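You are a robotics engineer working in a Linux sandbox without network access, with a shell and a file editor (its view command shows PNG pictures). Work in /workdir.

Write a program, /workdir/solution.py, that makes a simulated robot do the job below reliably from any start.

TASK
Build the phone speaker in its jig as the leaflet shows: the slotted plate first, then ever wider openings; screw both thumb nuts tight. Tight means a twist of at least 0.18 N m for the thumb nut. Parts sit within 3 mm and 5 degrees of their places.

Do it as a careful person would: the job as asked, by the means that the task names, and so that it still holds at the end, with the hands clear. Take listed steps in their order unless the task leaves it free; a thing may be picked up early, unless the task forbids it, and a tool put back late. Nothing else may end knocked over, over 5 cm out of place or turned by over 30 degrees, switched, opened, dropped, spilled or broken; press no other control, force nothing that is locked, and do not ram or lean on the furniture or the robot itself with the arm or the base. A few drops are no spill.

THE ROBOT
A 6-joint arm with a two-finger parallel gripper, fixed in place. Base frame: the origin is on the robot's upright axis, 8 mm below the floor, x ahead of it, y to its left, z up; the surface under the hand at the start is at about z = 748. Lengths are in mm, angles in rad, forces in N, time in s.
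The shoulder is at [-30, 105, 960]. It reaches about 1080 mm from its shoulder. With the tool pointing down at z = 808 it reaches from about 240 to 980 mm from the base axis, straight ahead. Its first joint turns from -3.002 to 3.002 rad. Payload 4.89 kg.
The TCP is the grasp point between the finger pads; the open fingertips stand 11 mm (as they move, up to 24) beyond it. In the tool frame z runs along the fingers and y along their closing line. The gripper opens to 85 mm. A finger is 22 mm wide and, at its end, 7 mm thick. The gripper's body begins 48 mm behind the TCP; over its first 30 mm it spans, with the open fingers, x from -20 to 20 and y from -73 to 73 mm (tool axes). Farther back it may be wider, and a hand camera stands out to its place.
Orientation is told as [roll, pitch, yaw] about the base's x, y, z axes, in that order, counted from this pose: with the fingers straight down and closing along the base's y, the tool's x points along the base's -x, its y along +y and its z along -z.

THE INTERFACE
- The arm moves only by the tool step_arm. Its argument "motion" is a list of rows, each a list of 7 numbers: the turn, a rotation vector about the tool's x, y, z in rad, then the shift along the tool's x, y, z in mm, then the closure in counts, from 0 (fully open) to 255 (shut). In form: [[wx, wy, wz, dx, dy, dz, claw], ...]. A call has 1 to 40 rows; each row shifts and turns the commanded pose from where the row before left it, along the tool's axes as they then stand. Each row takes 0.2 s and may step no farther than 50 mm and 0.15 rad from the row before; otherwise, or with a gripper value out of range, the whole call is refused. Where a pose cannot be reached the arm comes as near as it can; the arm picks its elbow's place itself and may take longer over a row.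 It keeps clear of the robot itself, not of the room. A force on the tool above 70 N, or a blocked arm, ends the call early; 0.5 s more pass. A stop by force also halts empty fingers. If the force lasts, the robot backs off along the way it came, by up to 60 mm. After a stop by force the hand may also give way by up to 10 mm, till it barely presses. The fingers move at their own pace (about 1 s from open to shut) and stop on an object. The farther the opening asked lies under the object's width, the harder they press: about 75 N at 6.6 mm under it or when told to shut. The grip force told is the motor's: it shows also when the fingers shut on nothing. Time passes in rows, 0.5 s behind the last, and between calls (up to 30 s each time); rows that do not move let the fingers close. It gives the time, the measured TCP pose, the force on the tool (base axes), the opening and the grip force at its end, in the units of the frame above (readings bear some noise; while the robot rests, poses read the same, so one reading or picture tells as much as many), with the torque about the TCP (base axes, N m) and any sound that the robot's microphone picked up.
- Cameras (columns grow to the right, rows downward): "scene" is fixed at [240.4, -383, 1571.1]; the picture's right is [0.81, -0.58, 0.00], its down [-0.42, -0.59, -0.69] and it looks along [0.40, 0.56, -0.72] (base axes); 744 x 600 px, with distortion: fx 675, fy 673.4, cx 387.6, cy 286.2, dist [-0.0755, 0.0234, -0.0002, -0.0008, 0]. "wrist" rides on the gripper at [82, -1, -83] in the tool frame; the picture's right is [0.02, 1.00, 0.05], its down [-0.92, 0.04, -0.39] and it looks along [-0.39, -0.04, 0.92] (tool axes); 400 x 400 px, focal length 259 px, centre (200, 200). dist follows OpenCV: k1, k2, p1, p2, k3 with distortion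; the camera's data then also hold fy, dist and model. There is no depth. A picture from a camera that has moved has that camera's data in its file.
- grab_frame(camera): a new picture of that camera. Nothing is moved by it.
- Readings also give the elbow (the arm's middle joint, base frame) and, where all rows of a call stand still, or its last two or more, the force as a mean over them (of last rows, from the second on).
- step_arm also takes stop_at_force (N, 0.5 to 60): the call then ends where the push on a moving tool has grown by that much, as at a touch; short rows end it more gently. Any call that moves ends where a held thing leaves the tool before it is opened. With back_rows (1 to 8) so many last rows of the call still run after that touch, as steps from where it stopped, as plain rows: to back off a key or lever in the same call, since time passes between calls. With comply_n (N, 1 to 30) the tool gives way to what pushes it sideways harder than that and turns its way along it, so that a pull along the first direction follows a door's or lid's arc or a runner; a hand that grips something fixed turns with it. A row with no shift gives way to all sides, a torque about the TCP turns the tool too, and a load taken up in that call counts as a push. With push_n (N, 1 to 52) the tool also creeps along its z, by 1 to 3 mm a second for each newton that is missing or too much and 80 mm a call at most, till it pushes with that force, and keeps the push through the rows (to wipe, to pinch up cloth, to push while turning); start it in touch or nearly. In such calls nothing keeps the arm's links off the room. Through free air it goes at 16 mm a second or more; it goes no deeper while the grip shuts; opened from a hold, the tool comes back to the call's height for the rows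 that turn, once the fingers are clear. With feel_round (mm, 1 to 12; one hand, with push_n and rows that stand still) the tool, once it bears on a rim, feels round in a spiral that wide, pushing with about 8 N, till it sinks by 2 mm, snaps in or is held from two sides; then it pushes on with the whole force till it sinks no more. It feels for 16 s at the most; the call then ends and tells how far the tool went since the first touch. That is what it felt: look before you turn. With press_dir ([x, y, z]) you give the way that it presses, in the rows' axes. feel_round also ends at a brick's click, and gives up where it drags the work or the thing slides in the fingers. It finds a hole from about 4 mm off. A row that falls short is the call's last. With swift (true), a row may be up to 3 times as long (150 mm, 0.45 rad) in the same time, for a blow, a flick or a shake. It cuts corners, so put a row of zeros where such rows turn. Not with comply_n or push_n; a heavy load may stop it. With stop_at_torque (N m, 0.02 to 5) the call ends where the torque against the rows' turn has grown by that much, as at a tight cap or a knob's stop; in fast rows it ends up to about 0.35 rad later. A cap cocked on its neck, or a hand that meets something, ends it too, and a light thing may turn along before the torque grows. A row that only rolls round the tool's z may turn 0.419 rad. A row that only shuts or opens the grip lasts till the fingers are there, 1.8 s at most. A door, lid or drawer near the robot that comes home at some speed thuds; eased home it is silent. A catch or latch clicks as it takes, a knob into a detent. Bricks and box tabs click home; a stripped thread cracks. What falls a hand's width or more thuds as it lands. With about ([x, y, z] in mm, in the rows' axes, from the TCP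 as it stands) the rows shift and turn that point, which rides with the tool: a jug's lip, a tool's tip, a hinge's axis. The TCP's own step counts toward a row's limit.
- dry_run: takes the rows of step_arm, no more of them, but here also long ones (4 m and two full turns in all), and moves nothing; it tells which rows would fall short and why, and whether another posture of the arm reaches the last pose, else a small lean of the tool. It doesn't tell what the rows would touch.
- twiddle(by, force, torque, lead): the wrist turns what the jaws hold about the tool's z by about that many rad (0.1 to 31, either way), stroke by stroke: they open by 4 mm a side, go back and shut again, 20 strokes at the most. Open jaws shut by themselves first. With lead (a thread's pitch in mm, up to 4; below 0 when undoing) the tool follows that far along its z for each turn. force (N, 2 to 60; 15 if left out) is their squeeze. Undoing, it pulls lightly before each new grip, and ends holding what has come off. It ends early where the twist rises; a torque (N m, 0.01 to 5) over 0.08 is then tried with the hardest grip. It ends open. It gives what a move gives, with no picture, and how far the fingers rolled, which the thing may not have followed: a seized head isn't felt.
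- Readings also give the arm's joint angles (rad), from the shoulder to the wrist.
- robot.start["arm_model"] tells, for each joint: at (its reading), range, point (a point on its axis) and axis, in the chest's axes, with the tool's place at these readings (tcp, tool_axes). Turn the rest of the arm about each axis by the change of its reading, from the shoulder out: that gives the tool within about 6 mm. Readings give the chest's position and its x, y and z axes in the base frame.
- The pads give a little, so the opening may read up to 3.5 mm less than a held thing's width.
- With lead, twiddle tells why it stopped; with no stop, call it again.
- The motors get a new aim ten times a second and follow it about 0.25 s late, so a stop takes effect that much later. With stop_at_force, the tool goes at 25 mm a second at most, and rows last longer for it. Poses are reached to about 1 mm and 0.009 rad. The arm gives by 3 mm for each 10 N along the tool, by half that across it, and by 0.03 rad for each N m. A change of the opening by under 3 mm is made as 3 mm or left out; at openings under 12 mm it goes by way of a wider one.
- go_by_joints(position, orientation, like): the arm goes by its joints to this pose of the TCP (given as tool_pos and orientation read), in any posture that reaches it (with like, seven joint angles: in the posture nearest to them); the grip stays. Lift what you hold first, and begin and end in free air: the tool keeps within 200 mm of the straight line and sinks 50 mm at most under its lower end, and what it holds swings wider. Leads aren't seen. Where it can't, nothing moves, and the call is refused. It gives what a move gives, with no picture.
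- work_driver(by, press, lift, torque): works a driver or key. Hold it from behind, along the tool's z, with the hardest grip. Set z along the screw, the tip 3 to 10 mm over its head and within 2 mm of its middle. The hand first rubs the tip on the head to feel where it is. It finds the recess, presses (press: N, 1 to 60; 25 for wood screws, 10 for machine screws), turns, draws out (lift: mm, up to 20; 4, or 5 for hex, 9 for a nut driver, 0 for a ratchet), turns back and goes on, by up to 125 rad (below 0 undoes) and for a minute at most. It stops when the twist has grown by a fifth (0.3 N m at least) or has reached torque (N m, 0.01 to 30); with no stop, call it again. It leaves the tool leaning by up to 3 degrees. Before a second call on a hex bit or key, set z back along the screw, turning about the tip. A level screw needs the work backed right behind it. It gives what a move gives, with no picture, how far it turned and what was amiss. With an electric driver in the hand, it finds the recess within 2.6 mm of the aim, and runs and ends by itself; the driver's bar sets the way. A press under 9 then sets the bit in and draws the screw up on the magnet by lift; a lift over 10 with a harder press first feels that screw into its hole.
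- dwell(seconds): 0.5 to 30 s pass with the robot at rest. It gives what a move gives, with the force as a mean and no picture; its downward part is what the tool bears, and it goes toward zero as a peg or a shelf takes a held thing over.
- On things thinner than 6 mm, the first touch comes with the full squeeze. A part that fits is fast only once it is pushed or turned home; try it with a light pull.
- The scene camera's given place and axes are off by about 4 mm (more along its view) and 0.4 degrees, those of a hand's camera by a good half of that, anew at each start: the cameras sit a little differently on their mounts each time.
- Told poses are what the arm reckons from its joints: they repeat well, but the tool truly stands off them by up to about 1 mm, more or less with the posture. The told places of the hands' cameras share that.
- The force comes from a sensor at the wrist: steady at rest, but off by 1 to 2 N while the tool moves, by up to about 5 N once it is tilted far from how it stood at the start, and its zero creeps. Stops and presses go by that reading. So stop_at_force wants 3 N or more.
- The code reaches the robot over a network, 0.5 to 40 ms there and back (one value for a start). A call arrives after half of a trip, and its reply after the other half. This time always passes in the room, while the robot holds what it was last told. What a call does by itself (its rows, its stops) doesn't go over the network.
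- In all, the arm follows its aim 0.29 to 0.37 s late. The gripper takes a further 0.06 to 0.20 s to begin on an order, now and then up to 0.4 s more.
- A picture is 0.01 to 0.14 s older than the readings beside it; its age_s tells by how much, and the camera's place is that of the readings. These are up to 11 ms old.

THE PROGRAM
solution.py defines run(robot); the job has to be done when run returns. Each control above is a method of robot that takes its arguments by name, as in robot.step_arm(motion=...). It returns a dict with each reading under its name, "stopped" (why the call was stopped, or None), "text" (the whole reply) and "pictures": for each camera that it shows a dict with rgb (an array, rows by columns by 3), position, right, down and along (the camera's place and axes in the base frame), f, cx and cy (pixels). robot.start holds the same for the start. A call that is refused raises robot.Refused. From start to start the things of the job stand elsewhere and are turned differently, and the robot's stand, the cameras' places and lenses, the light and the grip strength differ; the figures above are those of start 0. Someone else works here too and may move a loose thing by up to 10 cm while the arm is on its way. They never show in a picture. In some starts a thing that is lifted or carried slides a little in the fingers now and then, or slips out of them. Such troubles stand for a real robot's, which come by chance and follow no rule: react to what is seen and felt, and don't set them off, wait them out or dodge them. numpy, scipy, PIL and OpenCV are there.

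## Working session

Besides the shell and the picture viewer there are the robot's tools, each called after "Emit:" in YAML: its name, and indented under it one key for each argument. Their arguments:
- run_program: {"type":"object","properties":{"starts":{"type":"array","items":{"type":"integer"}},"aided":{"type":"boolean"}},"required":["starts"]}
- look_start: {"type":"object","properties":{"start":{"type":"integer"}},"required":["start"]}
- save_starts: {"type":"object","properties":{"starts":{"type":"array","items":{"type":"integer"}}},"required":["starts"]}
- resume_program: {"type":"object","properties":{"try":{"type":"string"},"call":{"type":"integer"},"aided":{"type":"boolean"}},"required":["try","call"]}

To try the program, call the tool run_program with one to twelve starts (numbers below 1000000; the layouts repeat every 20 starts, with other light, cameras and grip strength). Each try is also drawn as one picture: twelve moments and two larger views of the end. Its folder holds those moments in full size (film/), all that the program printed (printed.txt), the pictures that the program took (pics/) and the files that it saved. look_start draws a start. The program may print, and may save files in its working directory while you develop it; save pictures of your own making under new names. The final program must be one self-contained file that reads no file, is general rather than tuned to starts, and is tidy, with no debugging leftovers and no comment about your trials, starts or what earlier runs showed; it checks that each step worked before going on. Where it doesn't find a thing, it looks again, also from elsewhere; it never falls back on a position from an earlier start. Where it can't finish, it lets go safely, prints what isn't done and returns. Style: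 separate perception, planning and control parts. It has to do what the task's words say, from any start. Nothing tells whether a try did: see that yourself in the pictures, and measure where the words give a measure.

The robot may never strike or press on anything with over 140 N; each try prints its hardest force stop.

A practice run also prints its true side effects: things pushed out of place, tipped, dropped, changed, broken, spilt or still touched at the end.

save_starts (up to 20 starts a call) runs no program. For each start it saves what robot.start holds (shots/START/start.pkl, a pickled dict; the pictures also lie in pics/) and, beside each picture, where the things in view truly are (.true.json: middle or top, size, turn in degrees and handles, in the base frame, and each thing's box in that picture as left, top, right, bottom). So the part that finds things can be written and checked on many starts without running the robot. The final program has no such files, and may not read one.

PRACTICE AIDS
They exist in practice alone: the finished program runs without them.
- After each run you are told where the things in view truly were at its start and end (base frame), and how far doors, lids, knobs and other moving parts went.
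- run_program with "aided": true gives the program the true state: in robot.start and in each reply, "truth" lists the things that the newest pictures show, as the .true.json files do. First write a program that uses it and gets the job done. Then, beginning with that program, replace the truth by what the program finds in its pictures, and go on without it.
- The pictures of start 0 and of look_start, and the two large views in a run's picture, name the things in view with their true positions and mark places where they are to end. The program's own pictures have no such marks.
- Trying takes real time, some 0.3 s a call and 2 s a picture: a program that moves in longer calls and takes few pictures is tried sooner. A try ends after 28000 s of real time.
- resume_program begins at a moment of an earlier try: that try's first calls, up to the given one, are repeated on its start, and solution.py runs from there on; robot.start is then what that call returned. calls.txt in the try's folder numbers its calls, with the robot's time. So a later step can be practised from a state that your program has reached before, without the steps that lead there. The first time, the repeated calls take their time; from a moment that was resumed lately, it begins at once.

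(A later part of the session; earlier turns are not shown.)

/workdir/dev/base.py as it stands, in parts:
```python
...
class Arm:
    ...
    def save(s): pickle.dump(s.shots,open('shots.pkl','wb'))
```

```bash
cd /workdir && for s in 146 148 154; do echo "== $s"; awk '{c=($4=="grab_frame")?"G":(($4=="step_arm")?"s":"["$4"]"); printf "%s", c} END{print ""}' runs/035_start$s/calls.txt; ls runs/035_start$s/pics | grep png | tr '\n' ' '; echo; done; md5sum runs/035_start1*/solution.py
```

```text
== 146
GGsGsGsGsGsGsGssssssGsGsGsssssGssGssssGsGsGsGsssssGsssssssGssssGsGsGsGsssssssGsssssssGssssGsGsGsGsssssssGsssssssGssssGsGsGsGsssssssGsssssssGssssGsGsGsGssssssGssssGssssGsGsGsGssssssGsssssssGssssGsGsGsGsssssGsssssssGssssGsGsGsGsGsssssGssssssssssssGsGsGsGsGssssssGsssssssssssssGsGsssssssssssssssssssssssssssssssssssssssssssssssssssssssssssssssssssssssssssssssssssssssssssssssssssssssssssssssssssssssssssssssssssssGssssssssssssssssssssssssssssssssssssssssssssssssssssssssssssssssssssssssssssssssssssssssssssssssssssssssssssssssssssssssssssssssssssss
000_scene.png 000_wrist.png 001_wrist.png 002_scene.png 005_wrist.png 008_wrist.png 010_wrist.png 013_wrist.png 016_wrist.png 019_wrist.png 028_wrist.png 030_wrist.png 033_wrist.png 041_wrist.png 044_wrist.png 051_wrist.png 053_wrist.png 055_wrist.png 058_wrist.png 065_wrist.png 075_wrist.png 081_wrist.png 083_wrist.png 085_wrist.png 088_wrist.png 097_wrist.png 106_wrist.png 112_wrist.png 114_wrist.png 117_wrist.png 119_wrist.png 128_wrist.png 137_wrist.png 143_wrist.png 145_wrist.png 147_wrist.png 149_wrist.png 159_wrist.png 167_wrist.png 173_wrist.png 175_wrist.png 177_wrist.png 179_wrist.png 187_wrist.png 193_wrist.png 198_wrist.png 200_wrist.png 202_wrist.png 204_wrist.png 212_wrist.png 221_wrist.png 226_wrist.png 228_wrist.png 230_wrist.png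 232_wrist.png 239_wrist.png 247_wrist.png 253_wrist.png 255_wrist.png 257_wrist.png 259_wrist.png 262_wrist.png 268_wrist.png 283_wrist.png 285_wrist.png 287_wrist.png 289_wrist.png 291_wrist.png 299_wrist.png 314_wrist.png 316_wrist.png 458_wrist.png 
== 148
GGsGsGsGsGsGsGssssssGsGsGssssssGsssGssssGsGsGsGssssssGsssssGssssGsGsGsGssssssGssssGsssssGsGsGsGssssssGsssGssssGsGsGsGsssssssGsssssssGssssGsGsGsGssssssGsssssssGssssGsGsGsGssssssGsssssGssssGsGsGsGsssssssGssssGssssGssGsGsGsGsGsGsGsGsGsGsssssGssssssssssGsGsGssGsGsGsGsGssGsGssssssGssssssssssssssssssGssGsssssssssssssssssssssssssssssssssssssssssssssssssssssssssssssssssssssssssssssssssssssssssssssssssssssssssssssssssssssssssssssssssssssssssssssssssssssssssssssGsssssssssssssssssssssssssssssssssssssssssssssssssssssssssssssssssssssssssssssssssssssssssssssssssssssssssssssssssssssssssssssssssssssssssssssssssssss
000_scene.png 000_wrist.png 001_wrist.png 002_scene.png 005_wrist.png 008_wrist.png 010_wrist.png 013_wrist.png 016_wrist.png 019_wrist.png 028_wrist.png 030_wrist.png 033_wrist.png 042_wrist.png 046_wrist.png 052_wrist.png 055_wrist.png 057_wrist.png 060_wrist.png 069_wrist.png 076_wrist.png 082_wrist.png 084_wrist.png 087_wrist.png 089_wrist.png 098_wrist.png 103_wrist.png 110_wrist.png 112_wrist.png 115_wrist.png 117_wrist.png 125_wrist.png 129_wrist.png 135_wrist.png 137_wrist.png 140_wrist.png 142_wrist.png 151_wrist.png 160_wrist.png 165_wrist.png 167_wrist.png 170_wrist.png 172_wrist.png 180_wrist.png 188_wrist.png 194_wrist.png 196_wrist.png 198_wrist.png 200_wrist.png 208_wrist.png 215_wrist.png 220_wrist.png 222_wrist.png 224_wrist.png 226_wrist.png 235_wrist.png 240_wrist.png 246_wrist.png 249_wrist.png 251_wrist.png 253_wrist.png 256_wrist.png 258_wrist.png 260_wrist.png 262_wrist.png 264_wrist.png 267_wrist.png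 269_wrist.png 275_wrist.png 288_wrist.png 290_wrist.png 292_wrist.png 295_wrist.png 297_wrist.png 300_wrist.png 302_wrist.png 304_wrist.png 307_wrist.png 309_wrist.png 317_wrist.png 337_wrist.png 341_wrist.png 506_wrist.png 
== 154
GGsGsGsGsGsGsGssssssGsGsGssssssGsssssssGssssGsGsGsGssssssGssssssGsssssGsGsGsGssssssssssGssGsGsGsGsssssGssGssssGsGsGsGsssssGsssssssGssssssssGssssGsGsGsGssssssGsssssssGssssGsGsGsGssssssGsssssssGssssGsGsGsGssssssssGssGssssGsGsGsGsssssGssGssssGsGsGsGsGsssssssGsssssssssssGsGsGsGsGssssssssssGsGsGsGsGsGsGssssssssGsGsGsGsGsGsGssssssssGsssssssssssGsGsssssssssssssssssssssssssssssssssssssssssssssssssssssssssssssssssssssssssssssssssssssssssssssssssssssssssssssssssssssssssssssssssssssssGssssssssssssssssssssssssssssssssssssssssssssssssssssssssssssssssssssssssssssssssssssssssssssssssssssssssss
000_scene.png 000_wrist.png 001_wrist.png 002_scene.png 005_wrist.png 008_wrist.png 010_wrist.png 013_wrist.png 016_wrist.png 019_wrist.png 028_wrist.png 030_wrist.png 033_wrist.png 042_wrist.png 051_wrist.png 058_wrist.png 060_wrist.png 062_wrist.png 065_wrist.png 074_wrist.png 082_wrist.png 089_wrist.png 091_wrist.png 093_wrist.png 096_wrist.png 109_wrist.png 113_wrist.png 115_wrist.png 117_wrist.png 119_wrist.png 126_wrist.png 130_wrist.png 135_wrist.png 137_wrist.png 140_wrist.png 142_wrist.png 149_wrist.png 157_wrist.png 167_wrist.png 173_wrist.png 175_wrist.png 177_wrist.png 179_wrist.png 187_wrist.png 196_wrist.png 201_wrist.png 203_wrist.png 205_wrist.png 207_wrist.png 215_wrist.png 224_wrist.png 229_wrist.png 231_wrist.png 233_wrist.png 236_wrist.png 245_wrist.png 249_wrist.png 254_wrist.png 256_wrist.png 258_wrist.png 260_wrist.png 267_wrist.png 270_wrist.png 275_wrist.png 277_wrist.png 279_wrist.png 282_wrist.png 284_wrist.png 292_wrist.png 306_wrist.png 308_wrist.png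 310_wrist.png 312_wrist.png 314_wrist.png 326_wrist.png 328_wrist.png 330_wrist.png 333_wrist.png 335_wrist.png 337_wrist.png 339_wrist.png 348_wrist.png 351_wrist.png 353_wrist.png 355_wrist.png 357_wrist.png 359_wrist.png 361_wrist.png 371_wrist.png 384_wrist.png 386_wrist.png 528_wrist.png 
e8655ca741c3242d66d1ce28a8c1629d  runs/035_start146/solution.py
e8655ca741c3242d66d1ce28a8c1629d  runs/035_start147/solution.py
e8655ca741c3242d66d1ce28a8c1629d  runs/035_start148/solution.py
e8655ca741c3242d66d1ce28a8c1629d  runs/035_start149/solution.py
e8655ca741c3242d66d1ce28a8c1629d  runs/035_start150/solution.py
e8655ca741c3242d66d1ce28a8c1629d  runs/035_start151/solution.py
e8655ca741c3242d66d1ce28a8c1629d  runs/035_start152/solution.py
e8655ca741c3242d66d1ce28a8c1629d  runs/035_start153/solution.py
e8655ca741c3242d66d1ce28a8c1629d  runs/035_start154/solution.py
e8655ca741c3242d66d1ce28a8c1629d  runs/035_start155/solution.py
```

```bash
cd /workdir && python3 - <<'E'
from PIL import Image, ImageDraw
import glob,os
for s in (148,154):
    fs=sorted(glob.glob(f'runs/035_start{s}/pics/*.png'))
    n=len(fs); cols=10; w=200
    rows=(n+cols-1)//cols
    im=Image.new('RGB',(cols*w,rows*w))
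    d=ImageDraw.Draw(im)
    for i,f in enumerate(fs):
        im.paste(Image.open(f).convert('RGB').resize((w,w)),((i%cols)*w,(i//cols)*w))
        d.rectangle([(i%cols)*w,(i//cols)*w,(i%cols)*w+70,(i//cols)*w+12],fill='black')
        d.text(((i%cols)*w+2,(i//cols)*w),os.path.basename(f)[:-4],fill='yellow')
    im.save(f'/tmp/sheet{s}.png')
E
```

```text
(no output)
```

View /tmp/sheet148.png

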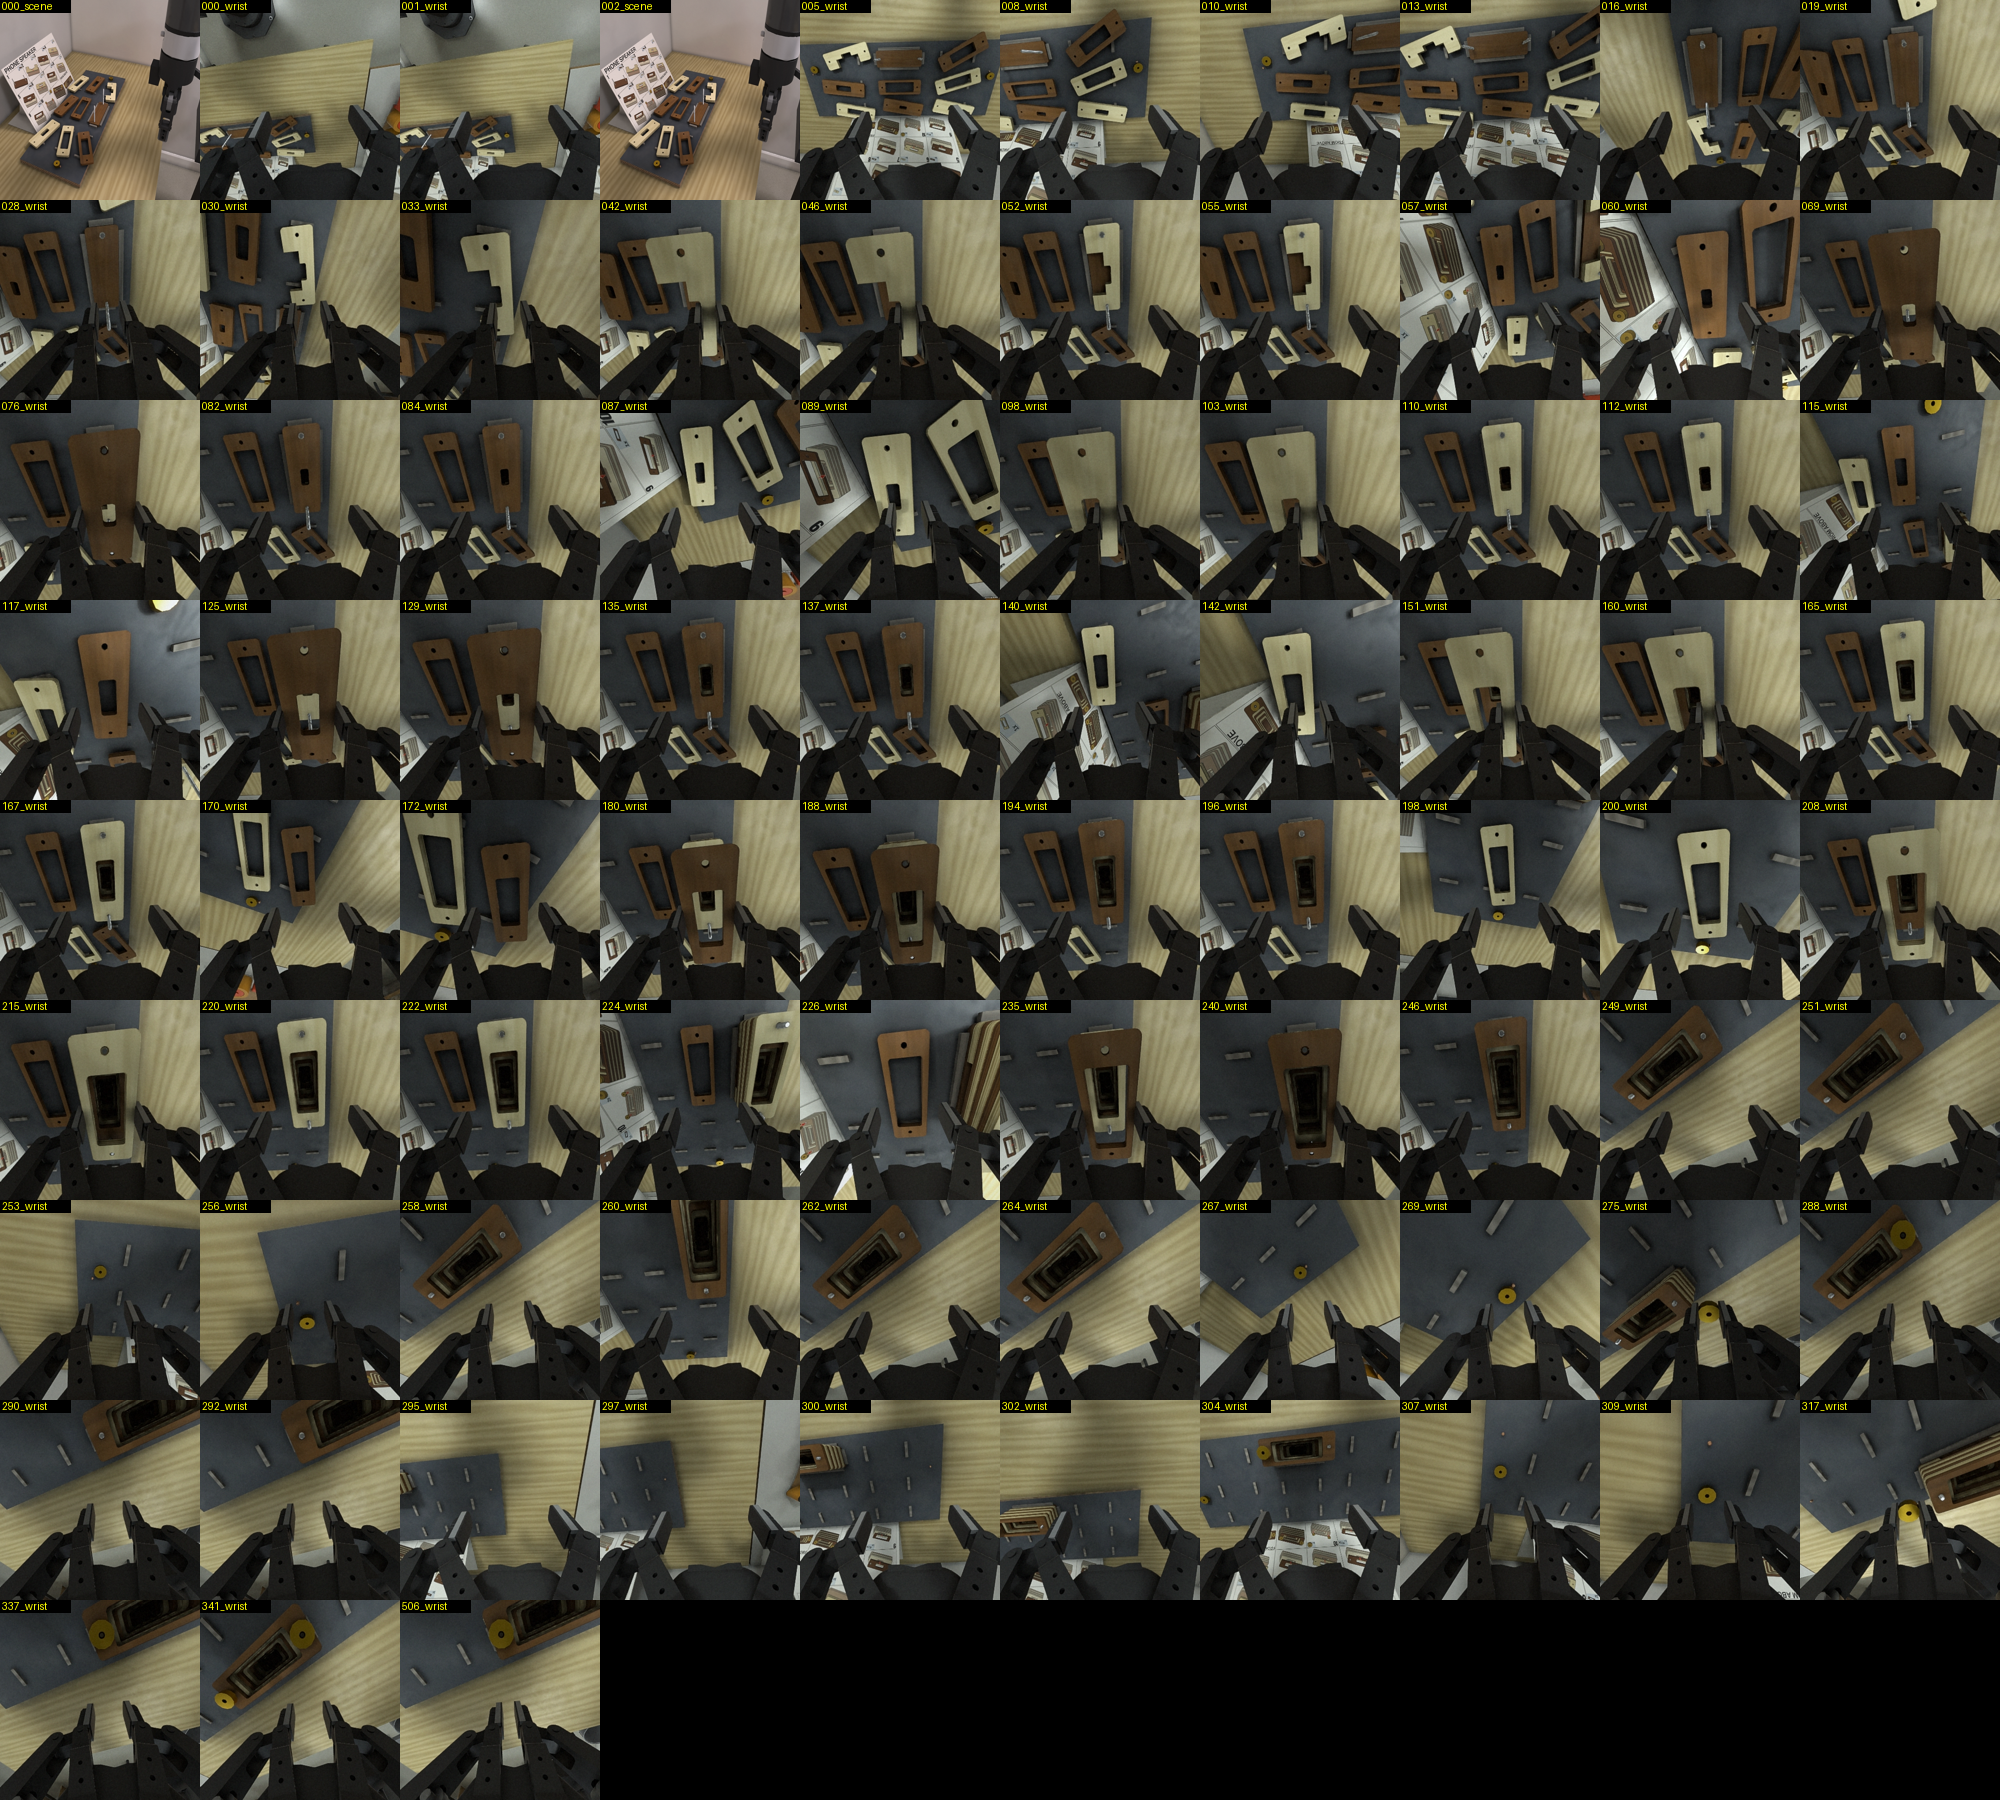

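View /tmp/sheet154.png

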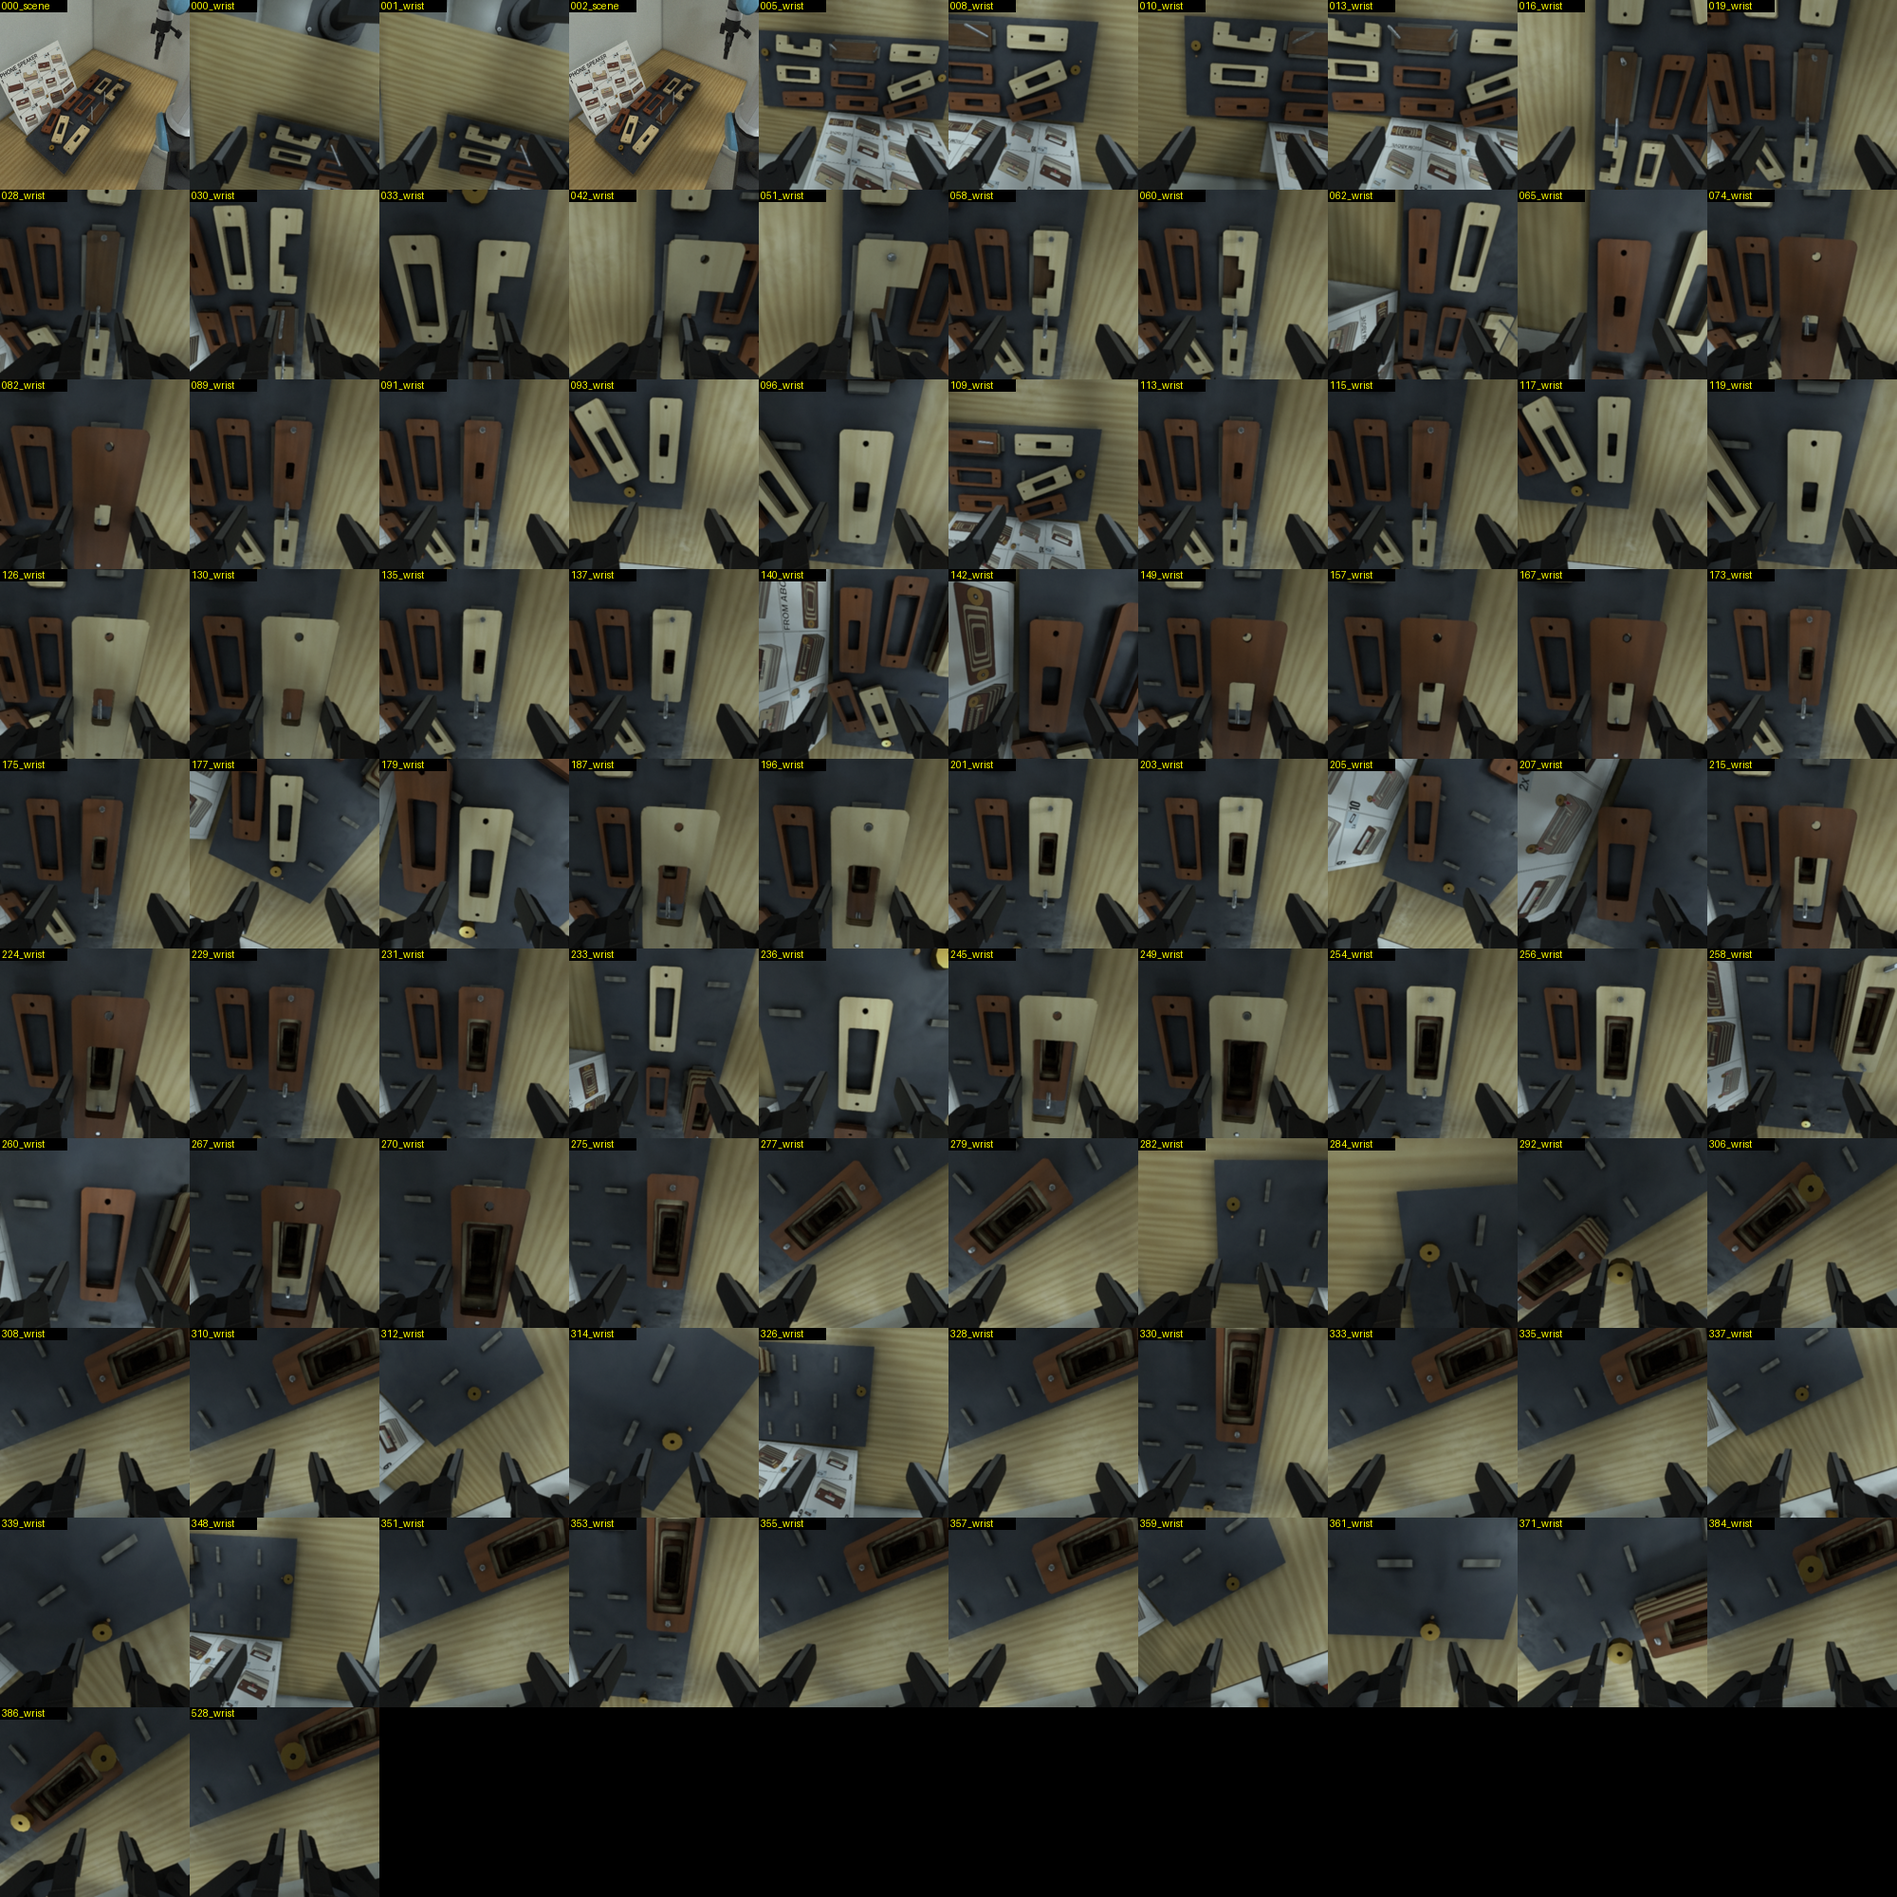

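```bash
cd /workdir && sed -n '76,92p;262,312p' runs/035_start154/calls.txt | tr '\n' ';'; echo; grep -n "Slipped\|class .*Exception\|class .*Error\|raise \|except " solution.py | head -100
```

```text
76 128.6 s step_arm;77 128.6 s grab_frame;78 129.7 s step_arm;79 132.1 s step_arm;80 133.0 s step_arm;81 133.8 s step_arm;82 134.7 s step_arm;83 136.5 s step_arm;84 137.8 s step_arm;85 138.9 s step_arm;86 139.7 s step_arm;87 144.4 s step_arm;88 144.4 s grab_frame;89 147.7 s step_arm;90 152.0 s step_arm;91 152.0 s grab_frame;92 153.1 s step_arm;262 365.4 s step_arm;263 368.1 s step_arm;264 374.7 s step_arm;265 376.0 s step_arm;266 384.6 s step_arm;267 386.9 s step_arm;268 386.9 s grab_frame;269 389.2 s step_arm;270 389.2 s grab_frame;271 390.9 s step_arm;272 390.9 s grab_frame;273 395.3 s step_arm;274 395.3 s grab_frame;275 398.1 s step_arm;276 398.1 s grab_frame;277 401.0 s step_arm;278 403.4 s step_arm;279 404.3 s step_arm;280 405.1 s step_arm;281 406.0 s step_arm;282 408.2 s step_arm;283 409.6 s step_arm;284 410.4 s step_arm;285 411.3 s step_arm;286 414.5 s step_arm;287 414.5 s grab_frame;288 421.7 s step_arm;289 421.7 s grab_frame;290 425.0 s step_arm;291 425.0 s grab_frame;292 428.3 s step_arm;293 428.3 s grab_frame;294 429.9 s step_arm;295 430.0 s grab_frame;296 434.2 s step_arm;297 434.2 s grab_frame;298 436.5 s step_arm;299 436.6 s grab_frame;300 437.5 s step_arm;301 440.0 s step_arm;302 440.8 s step_arm;303 442.9 s step_arm;304 444.1 s step_arm;305 445.1 s step_arm;306 446.0 s step_arm;307 450.2 s step_arm;308 450.2 s grab_frame;309 456.8 s step_arm;310 456.8 s grab_frame;311 460.1 s step_arm;312 460.1 s grab_frame;
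1141:class StepFailed(Exception):
1145:class NotFound(Exception):
1294:    raise NotFound("the jig was not found")
1317:        raise StepFailed("the fingers did not find the speaker's back")
1333:        raise StepFailed("the part does not sit square in the fingers")
1353:            raise StepFailed(self.arm.reading["stopped"] or "a place is out of the arm's reach")
1361:            raise StepFailed("the part left the fingers")
1391:            raise NotFound(f"the {shapes[0].name} was not found")
1409:        raise StepFailed(f"the {part.shape.name} is not where it was seen")
1414:            raise StepFailed(f"there is no room for the hand at the {part.shape.name}")
1443:            raise StepFailed("something is in the fingers' way")
1449:            raise StepFailed(f"the fingers did not close on the {part.shape.name}")
1459:        except StepFailed:
1513:            raise StepFailed("the part cannot be made out in the fingers")
1535:            raise StepFailed("the holes did not find the studs")
1572:            raise StepFailed(f"the {shape.name} did not get onto the stack")
1582:            raise StepFailed(f"the {shape.name} did not come up")
1612:                raise StepFailed("the nut missed the stud")
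1627:        raise StepFailed("the nut did not find its stud")
1673:        raise StepFailed("the nut turns without getting tight")
1690:            raise StepFailed("the nut did not get onto its stud")
1697:            raise StepFailed("the nut is not on its stud")
1700:            raise StepFailed("the nut does not bear on the stack")
1727:        raise StepFailed("the nut could not be taken off again")
1737:        raise StepFailed(f"the {shape.name} could not be taken off again")
1780:                raise StepFailed(f"all attempts to {name} failed")
1792:    except (StepFailed, NotFound, robot.Refused) as problem:
```

View /workdir/runs/035_start154/film.png

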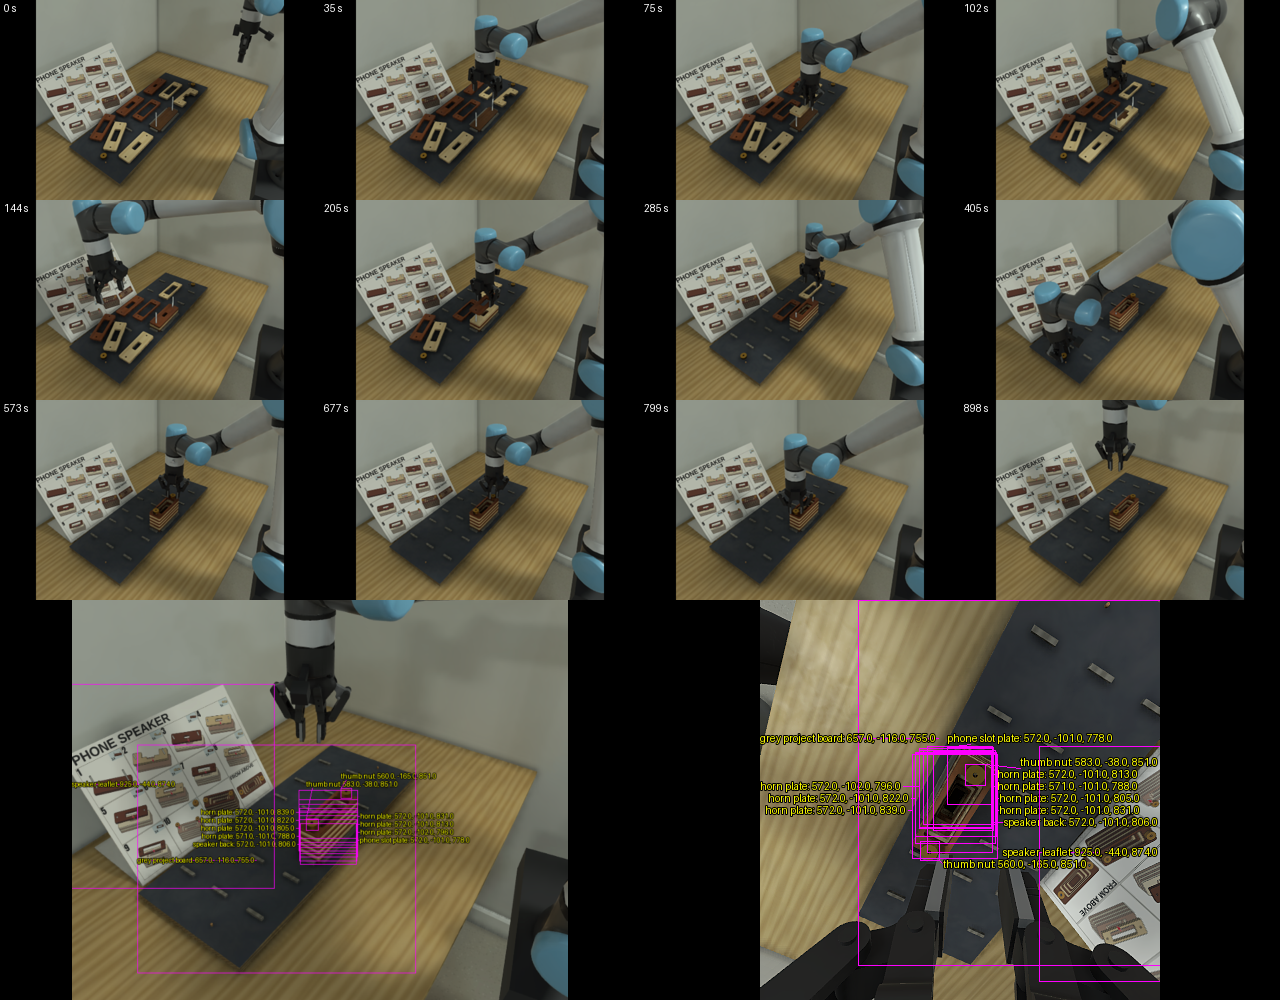

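```bash
cd /workdir && sed -n '1322,1364p;1426,1492p' solution.py
```

```text
    error = bench.board_height + bench.scale * RISER_HEIGHT - np.percentile(undersides, 65)
    arm.correction = Pose(p=-error * arm.mount.R[2]) @ arm.correction
    bench.note(replace(plate, pose=plate.pose.raised(error)) for plate in plates)
    for view in views[1:3]:
        view.camera = view.told @ arm.correction
        bench.note(find_nuts([view], bench.place([0, 90, 0]), 420.0, bench.scale, bench.floors))
    return bench


def require_square(held):
    if not is_square(held):
        raise StepFailed("the part does not sit square in the fingers")
    return held


class Builder:
    """Carries out the leaflet's steps and checks each of them. `last_had` is where to look first for a lost part."""
    ATTEMPTS = 16
    ENOUGH_TWIST, FULL_TWIST = 0.26, 0.45

    def __init__(self, arm, bench):
        self.arm, self.bench = arm, bench
        self.failed_grasps, self.false_sightings = [], []
        self.last_had = None

    def travel(self, goal):
        """Goes to a pose; unless it is close by, by way of a height that clears the studs."""
        change = self.arm.aim.inverse() @ goal
        close_by = np.linalg.norm(change.p) < 8.0 and np.linalg.norm(rotation_vector(change.R)) < 0.1
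        up, over = (pose.at_height(max(pose.p[2], self.bench.travel_height)) for pose in (self.arm.aim, goal))
        if not (self.arm.go(goal) if close_by else self.arm.go(up, up, over, over, goal)):
            raise StepFailed(self.arm.reading["stopped"] or "a place is out of the arm's reach")

    def look_from(self, pose):
        self.travel(pose)
        return self.arm.look()

    def require_hold(self):
        if not self.arm.holding:
            raise StepFailed("the part left the fingers")

    # ---- loose parts ----

            aside = max((within_reach(above.shifted(y=y)) for y in (-90, 90)),
                        key=lambda pose: 3 * distance(pose, above) + distance(pose, bench.jig))
            views.append(self.look_from(aside))
            part = self.refit(views, part)
        views.append(self.look_from(self.plan_grasp(part, views[0]).hover))
        part = self.refit(views, part)
        return part, self.plan_grasp(part, views[0])

    def grip(self, part, grasp):
        """Closes the fingers on a part; returns it with its pose in the tool's frame."""
        arm = self.arm
        self.failed_grasps.append(grasp)
        self.travel(grasp.hover)
        depth = grasp.depth
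        if arm.feel(grasp.tool(depth, grasp.opening), 5):
            depth = grasp.pose.local(arm.pose.p)[2] + fingertip_reach(grasp.opening) - 1.0
        if depth < 3.0:
            raise StepFailed("something is in the fingers' way")
        narrow, wide = sorted([grasp.width, grasp.span])
        arm.settle(grasp.tool(depth, grasp.span), 0.8)
        arm.set_opening(narrow - 7.0)
        if not arm.holding or not narrow - 4.0 < arm.opening < wide + 2.0:
            arm.set_opening(max(grasp.opening, arm.opening + 4.0))
            raise StepFailed(f"the fingers did not close on the {part.shape.name}")
        self.failed_grasps, self.false_sightings = [], []
        centring = Pose(p=np.array([0.0, -arm.pose.local(grasp.pose.p)[1], 0.0]))
        return replace(part, pose=centring @ arm.pose.inverse() @ part.pose)

    def pick(self, part):
        """Grips a loose part, and lifts it higher than usual if it hangs far down from the fingers."""
        self.bench.forget(part)
        try:
            part, grasp = self.approach(part)
        except StepFailed:
            self.false_sightings.append(part.pose.p)
            raise
        held = self.grip(part, grasp)
        hang = self.arm.pose.p[2] - part.place(part.shape.points)[:, 2].min()
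        if hang > 25.0:
            self.arm.rise_to(self.bench.travel_height + hang - 15.0)
        return held

    def put_down(self, held):
        """Sets the held part down on a free place, unless it has slipped out, and looks how it lies."""
        arm, bench = self.arm, self.bench
        with suppress(StepFailed):
            self.require_hold()
            view = None
            if held.shape in NUTS:
                middle = bench.place([np.copysign(230, bench.jig.local(arm.pose.p)[0]), 70, 0])
                view = self.look_from(viewpoint(arm.mount, middle, 260.0, bench.heading))
            rest = choose_rest(held, arm.opening, bench, arm.pose.p, view)
            self.travel(rest.at_height(bench.travel_height + 20))
        arm.let_go()
        self.last_had = arm.pose.p
        arm.rise_to(bench.travel_height)
        self.look_for(NUTS if held.shape in NUTS else [held.shape], self.last_had)

    def bring(self, shapes, near, put_on):
        """Picks a part up and puts it on; returns whether that went well. If not, the part is left lying."""
        part = self.search(shapes, near if self.last_had is None else self.last_had)
        self.last_had = part.pose.p
        with suppress(StepFailed):
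            held = self.pick(part)
            with suppress(StepFailed):
                put_on(require_square(held))
                return True
```

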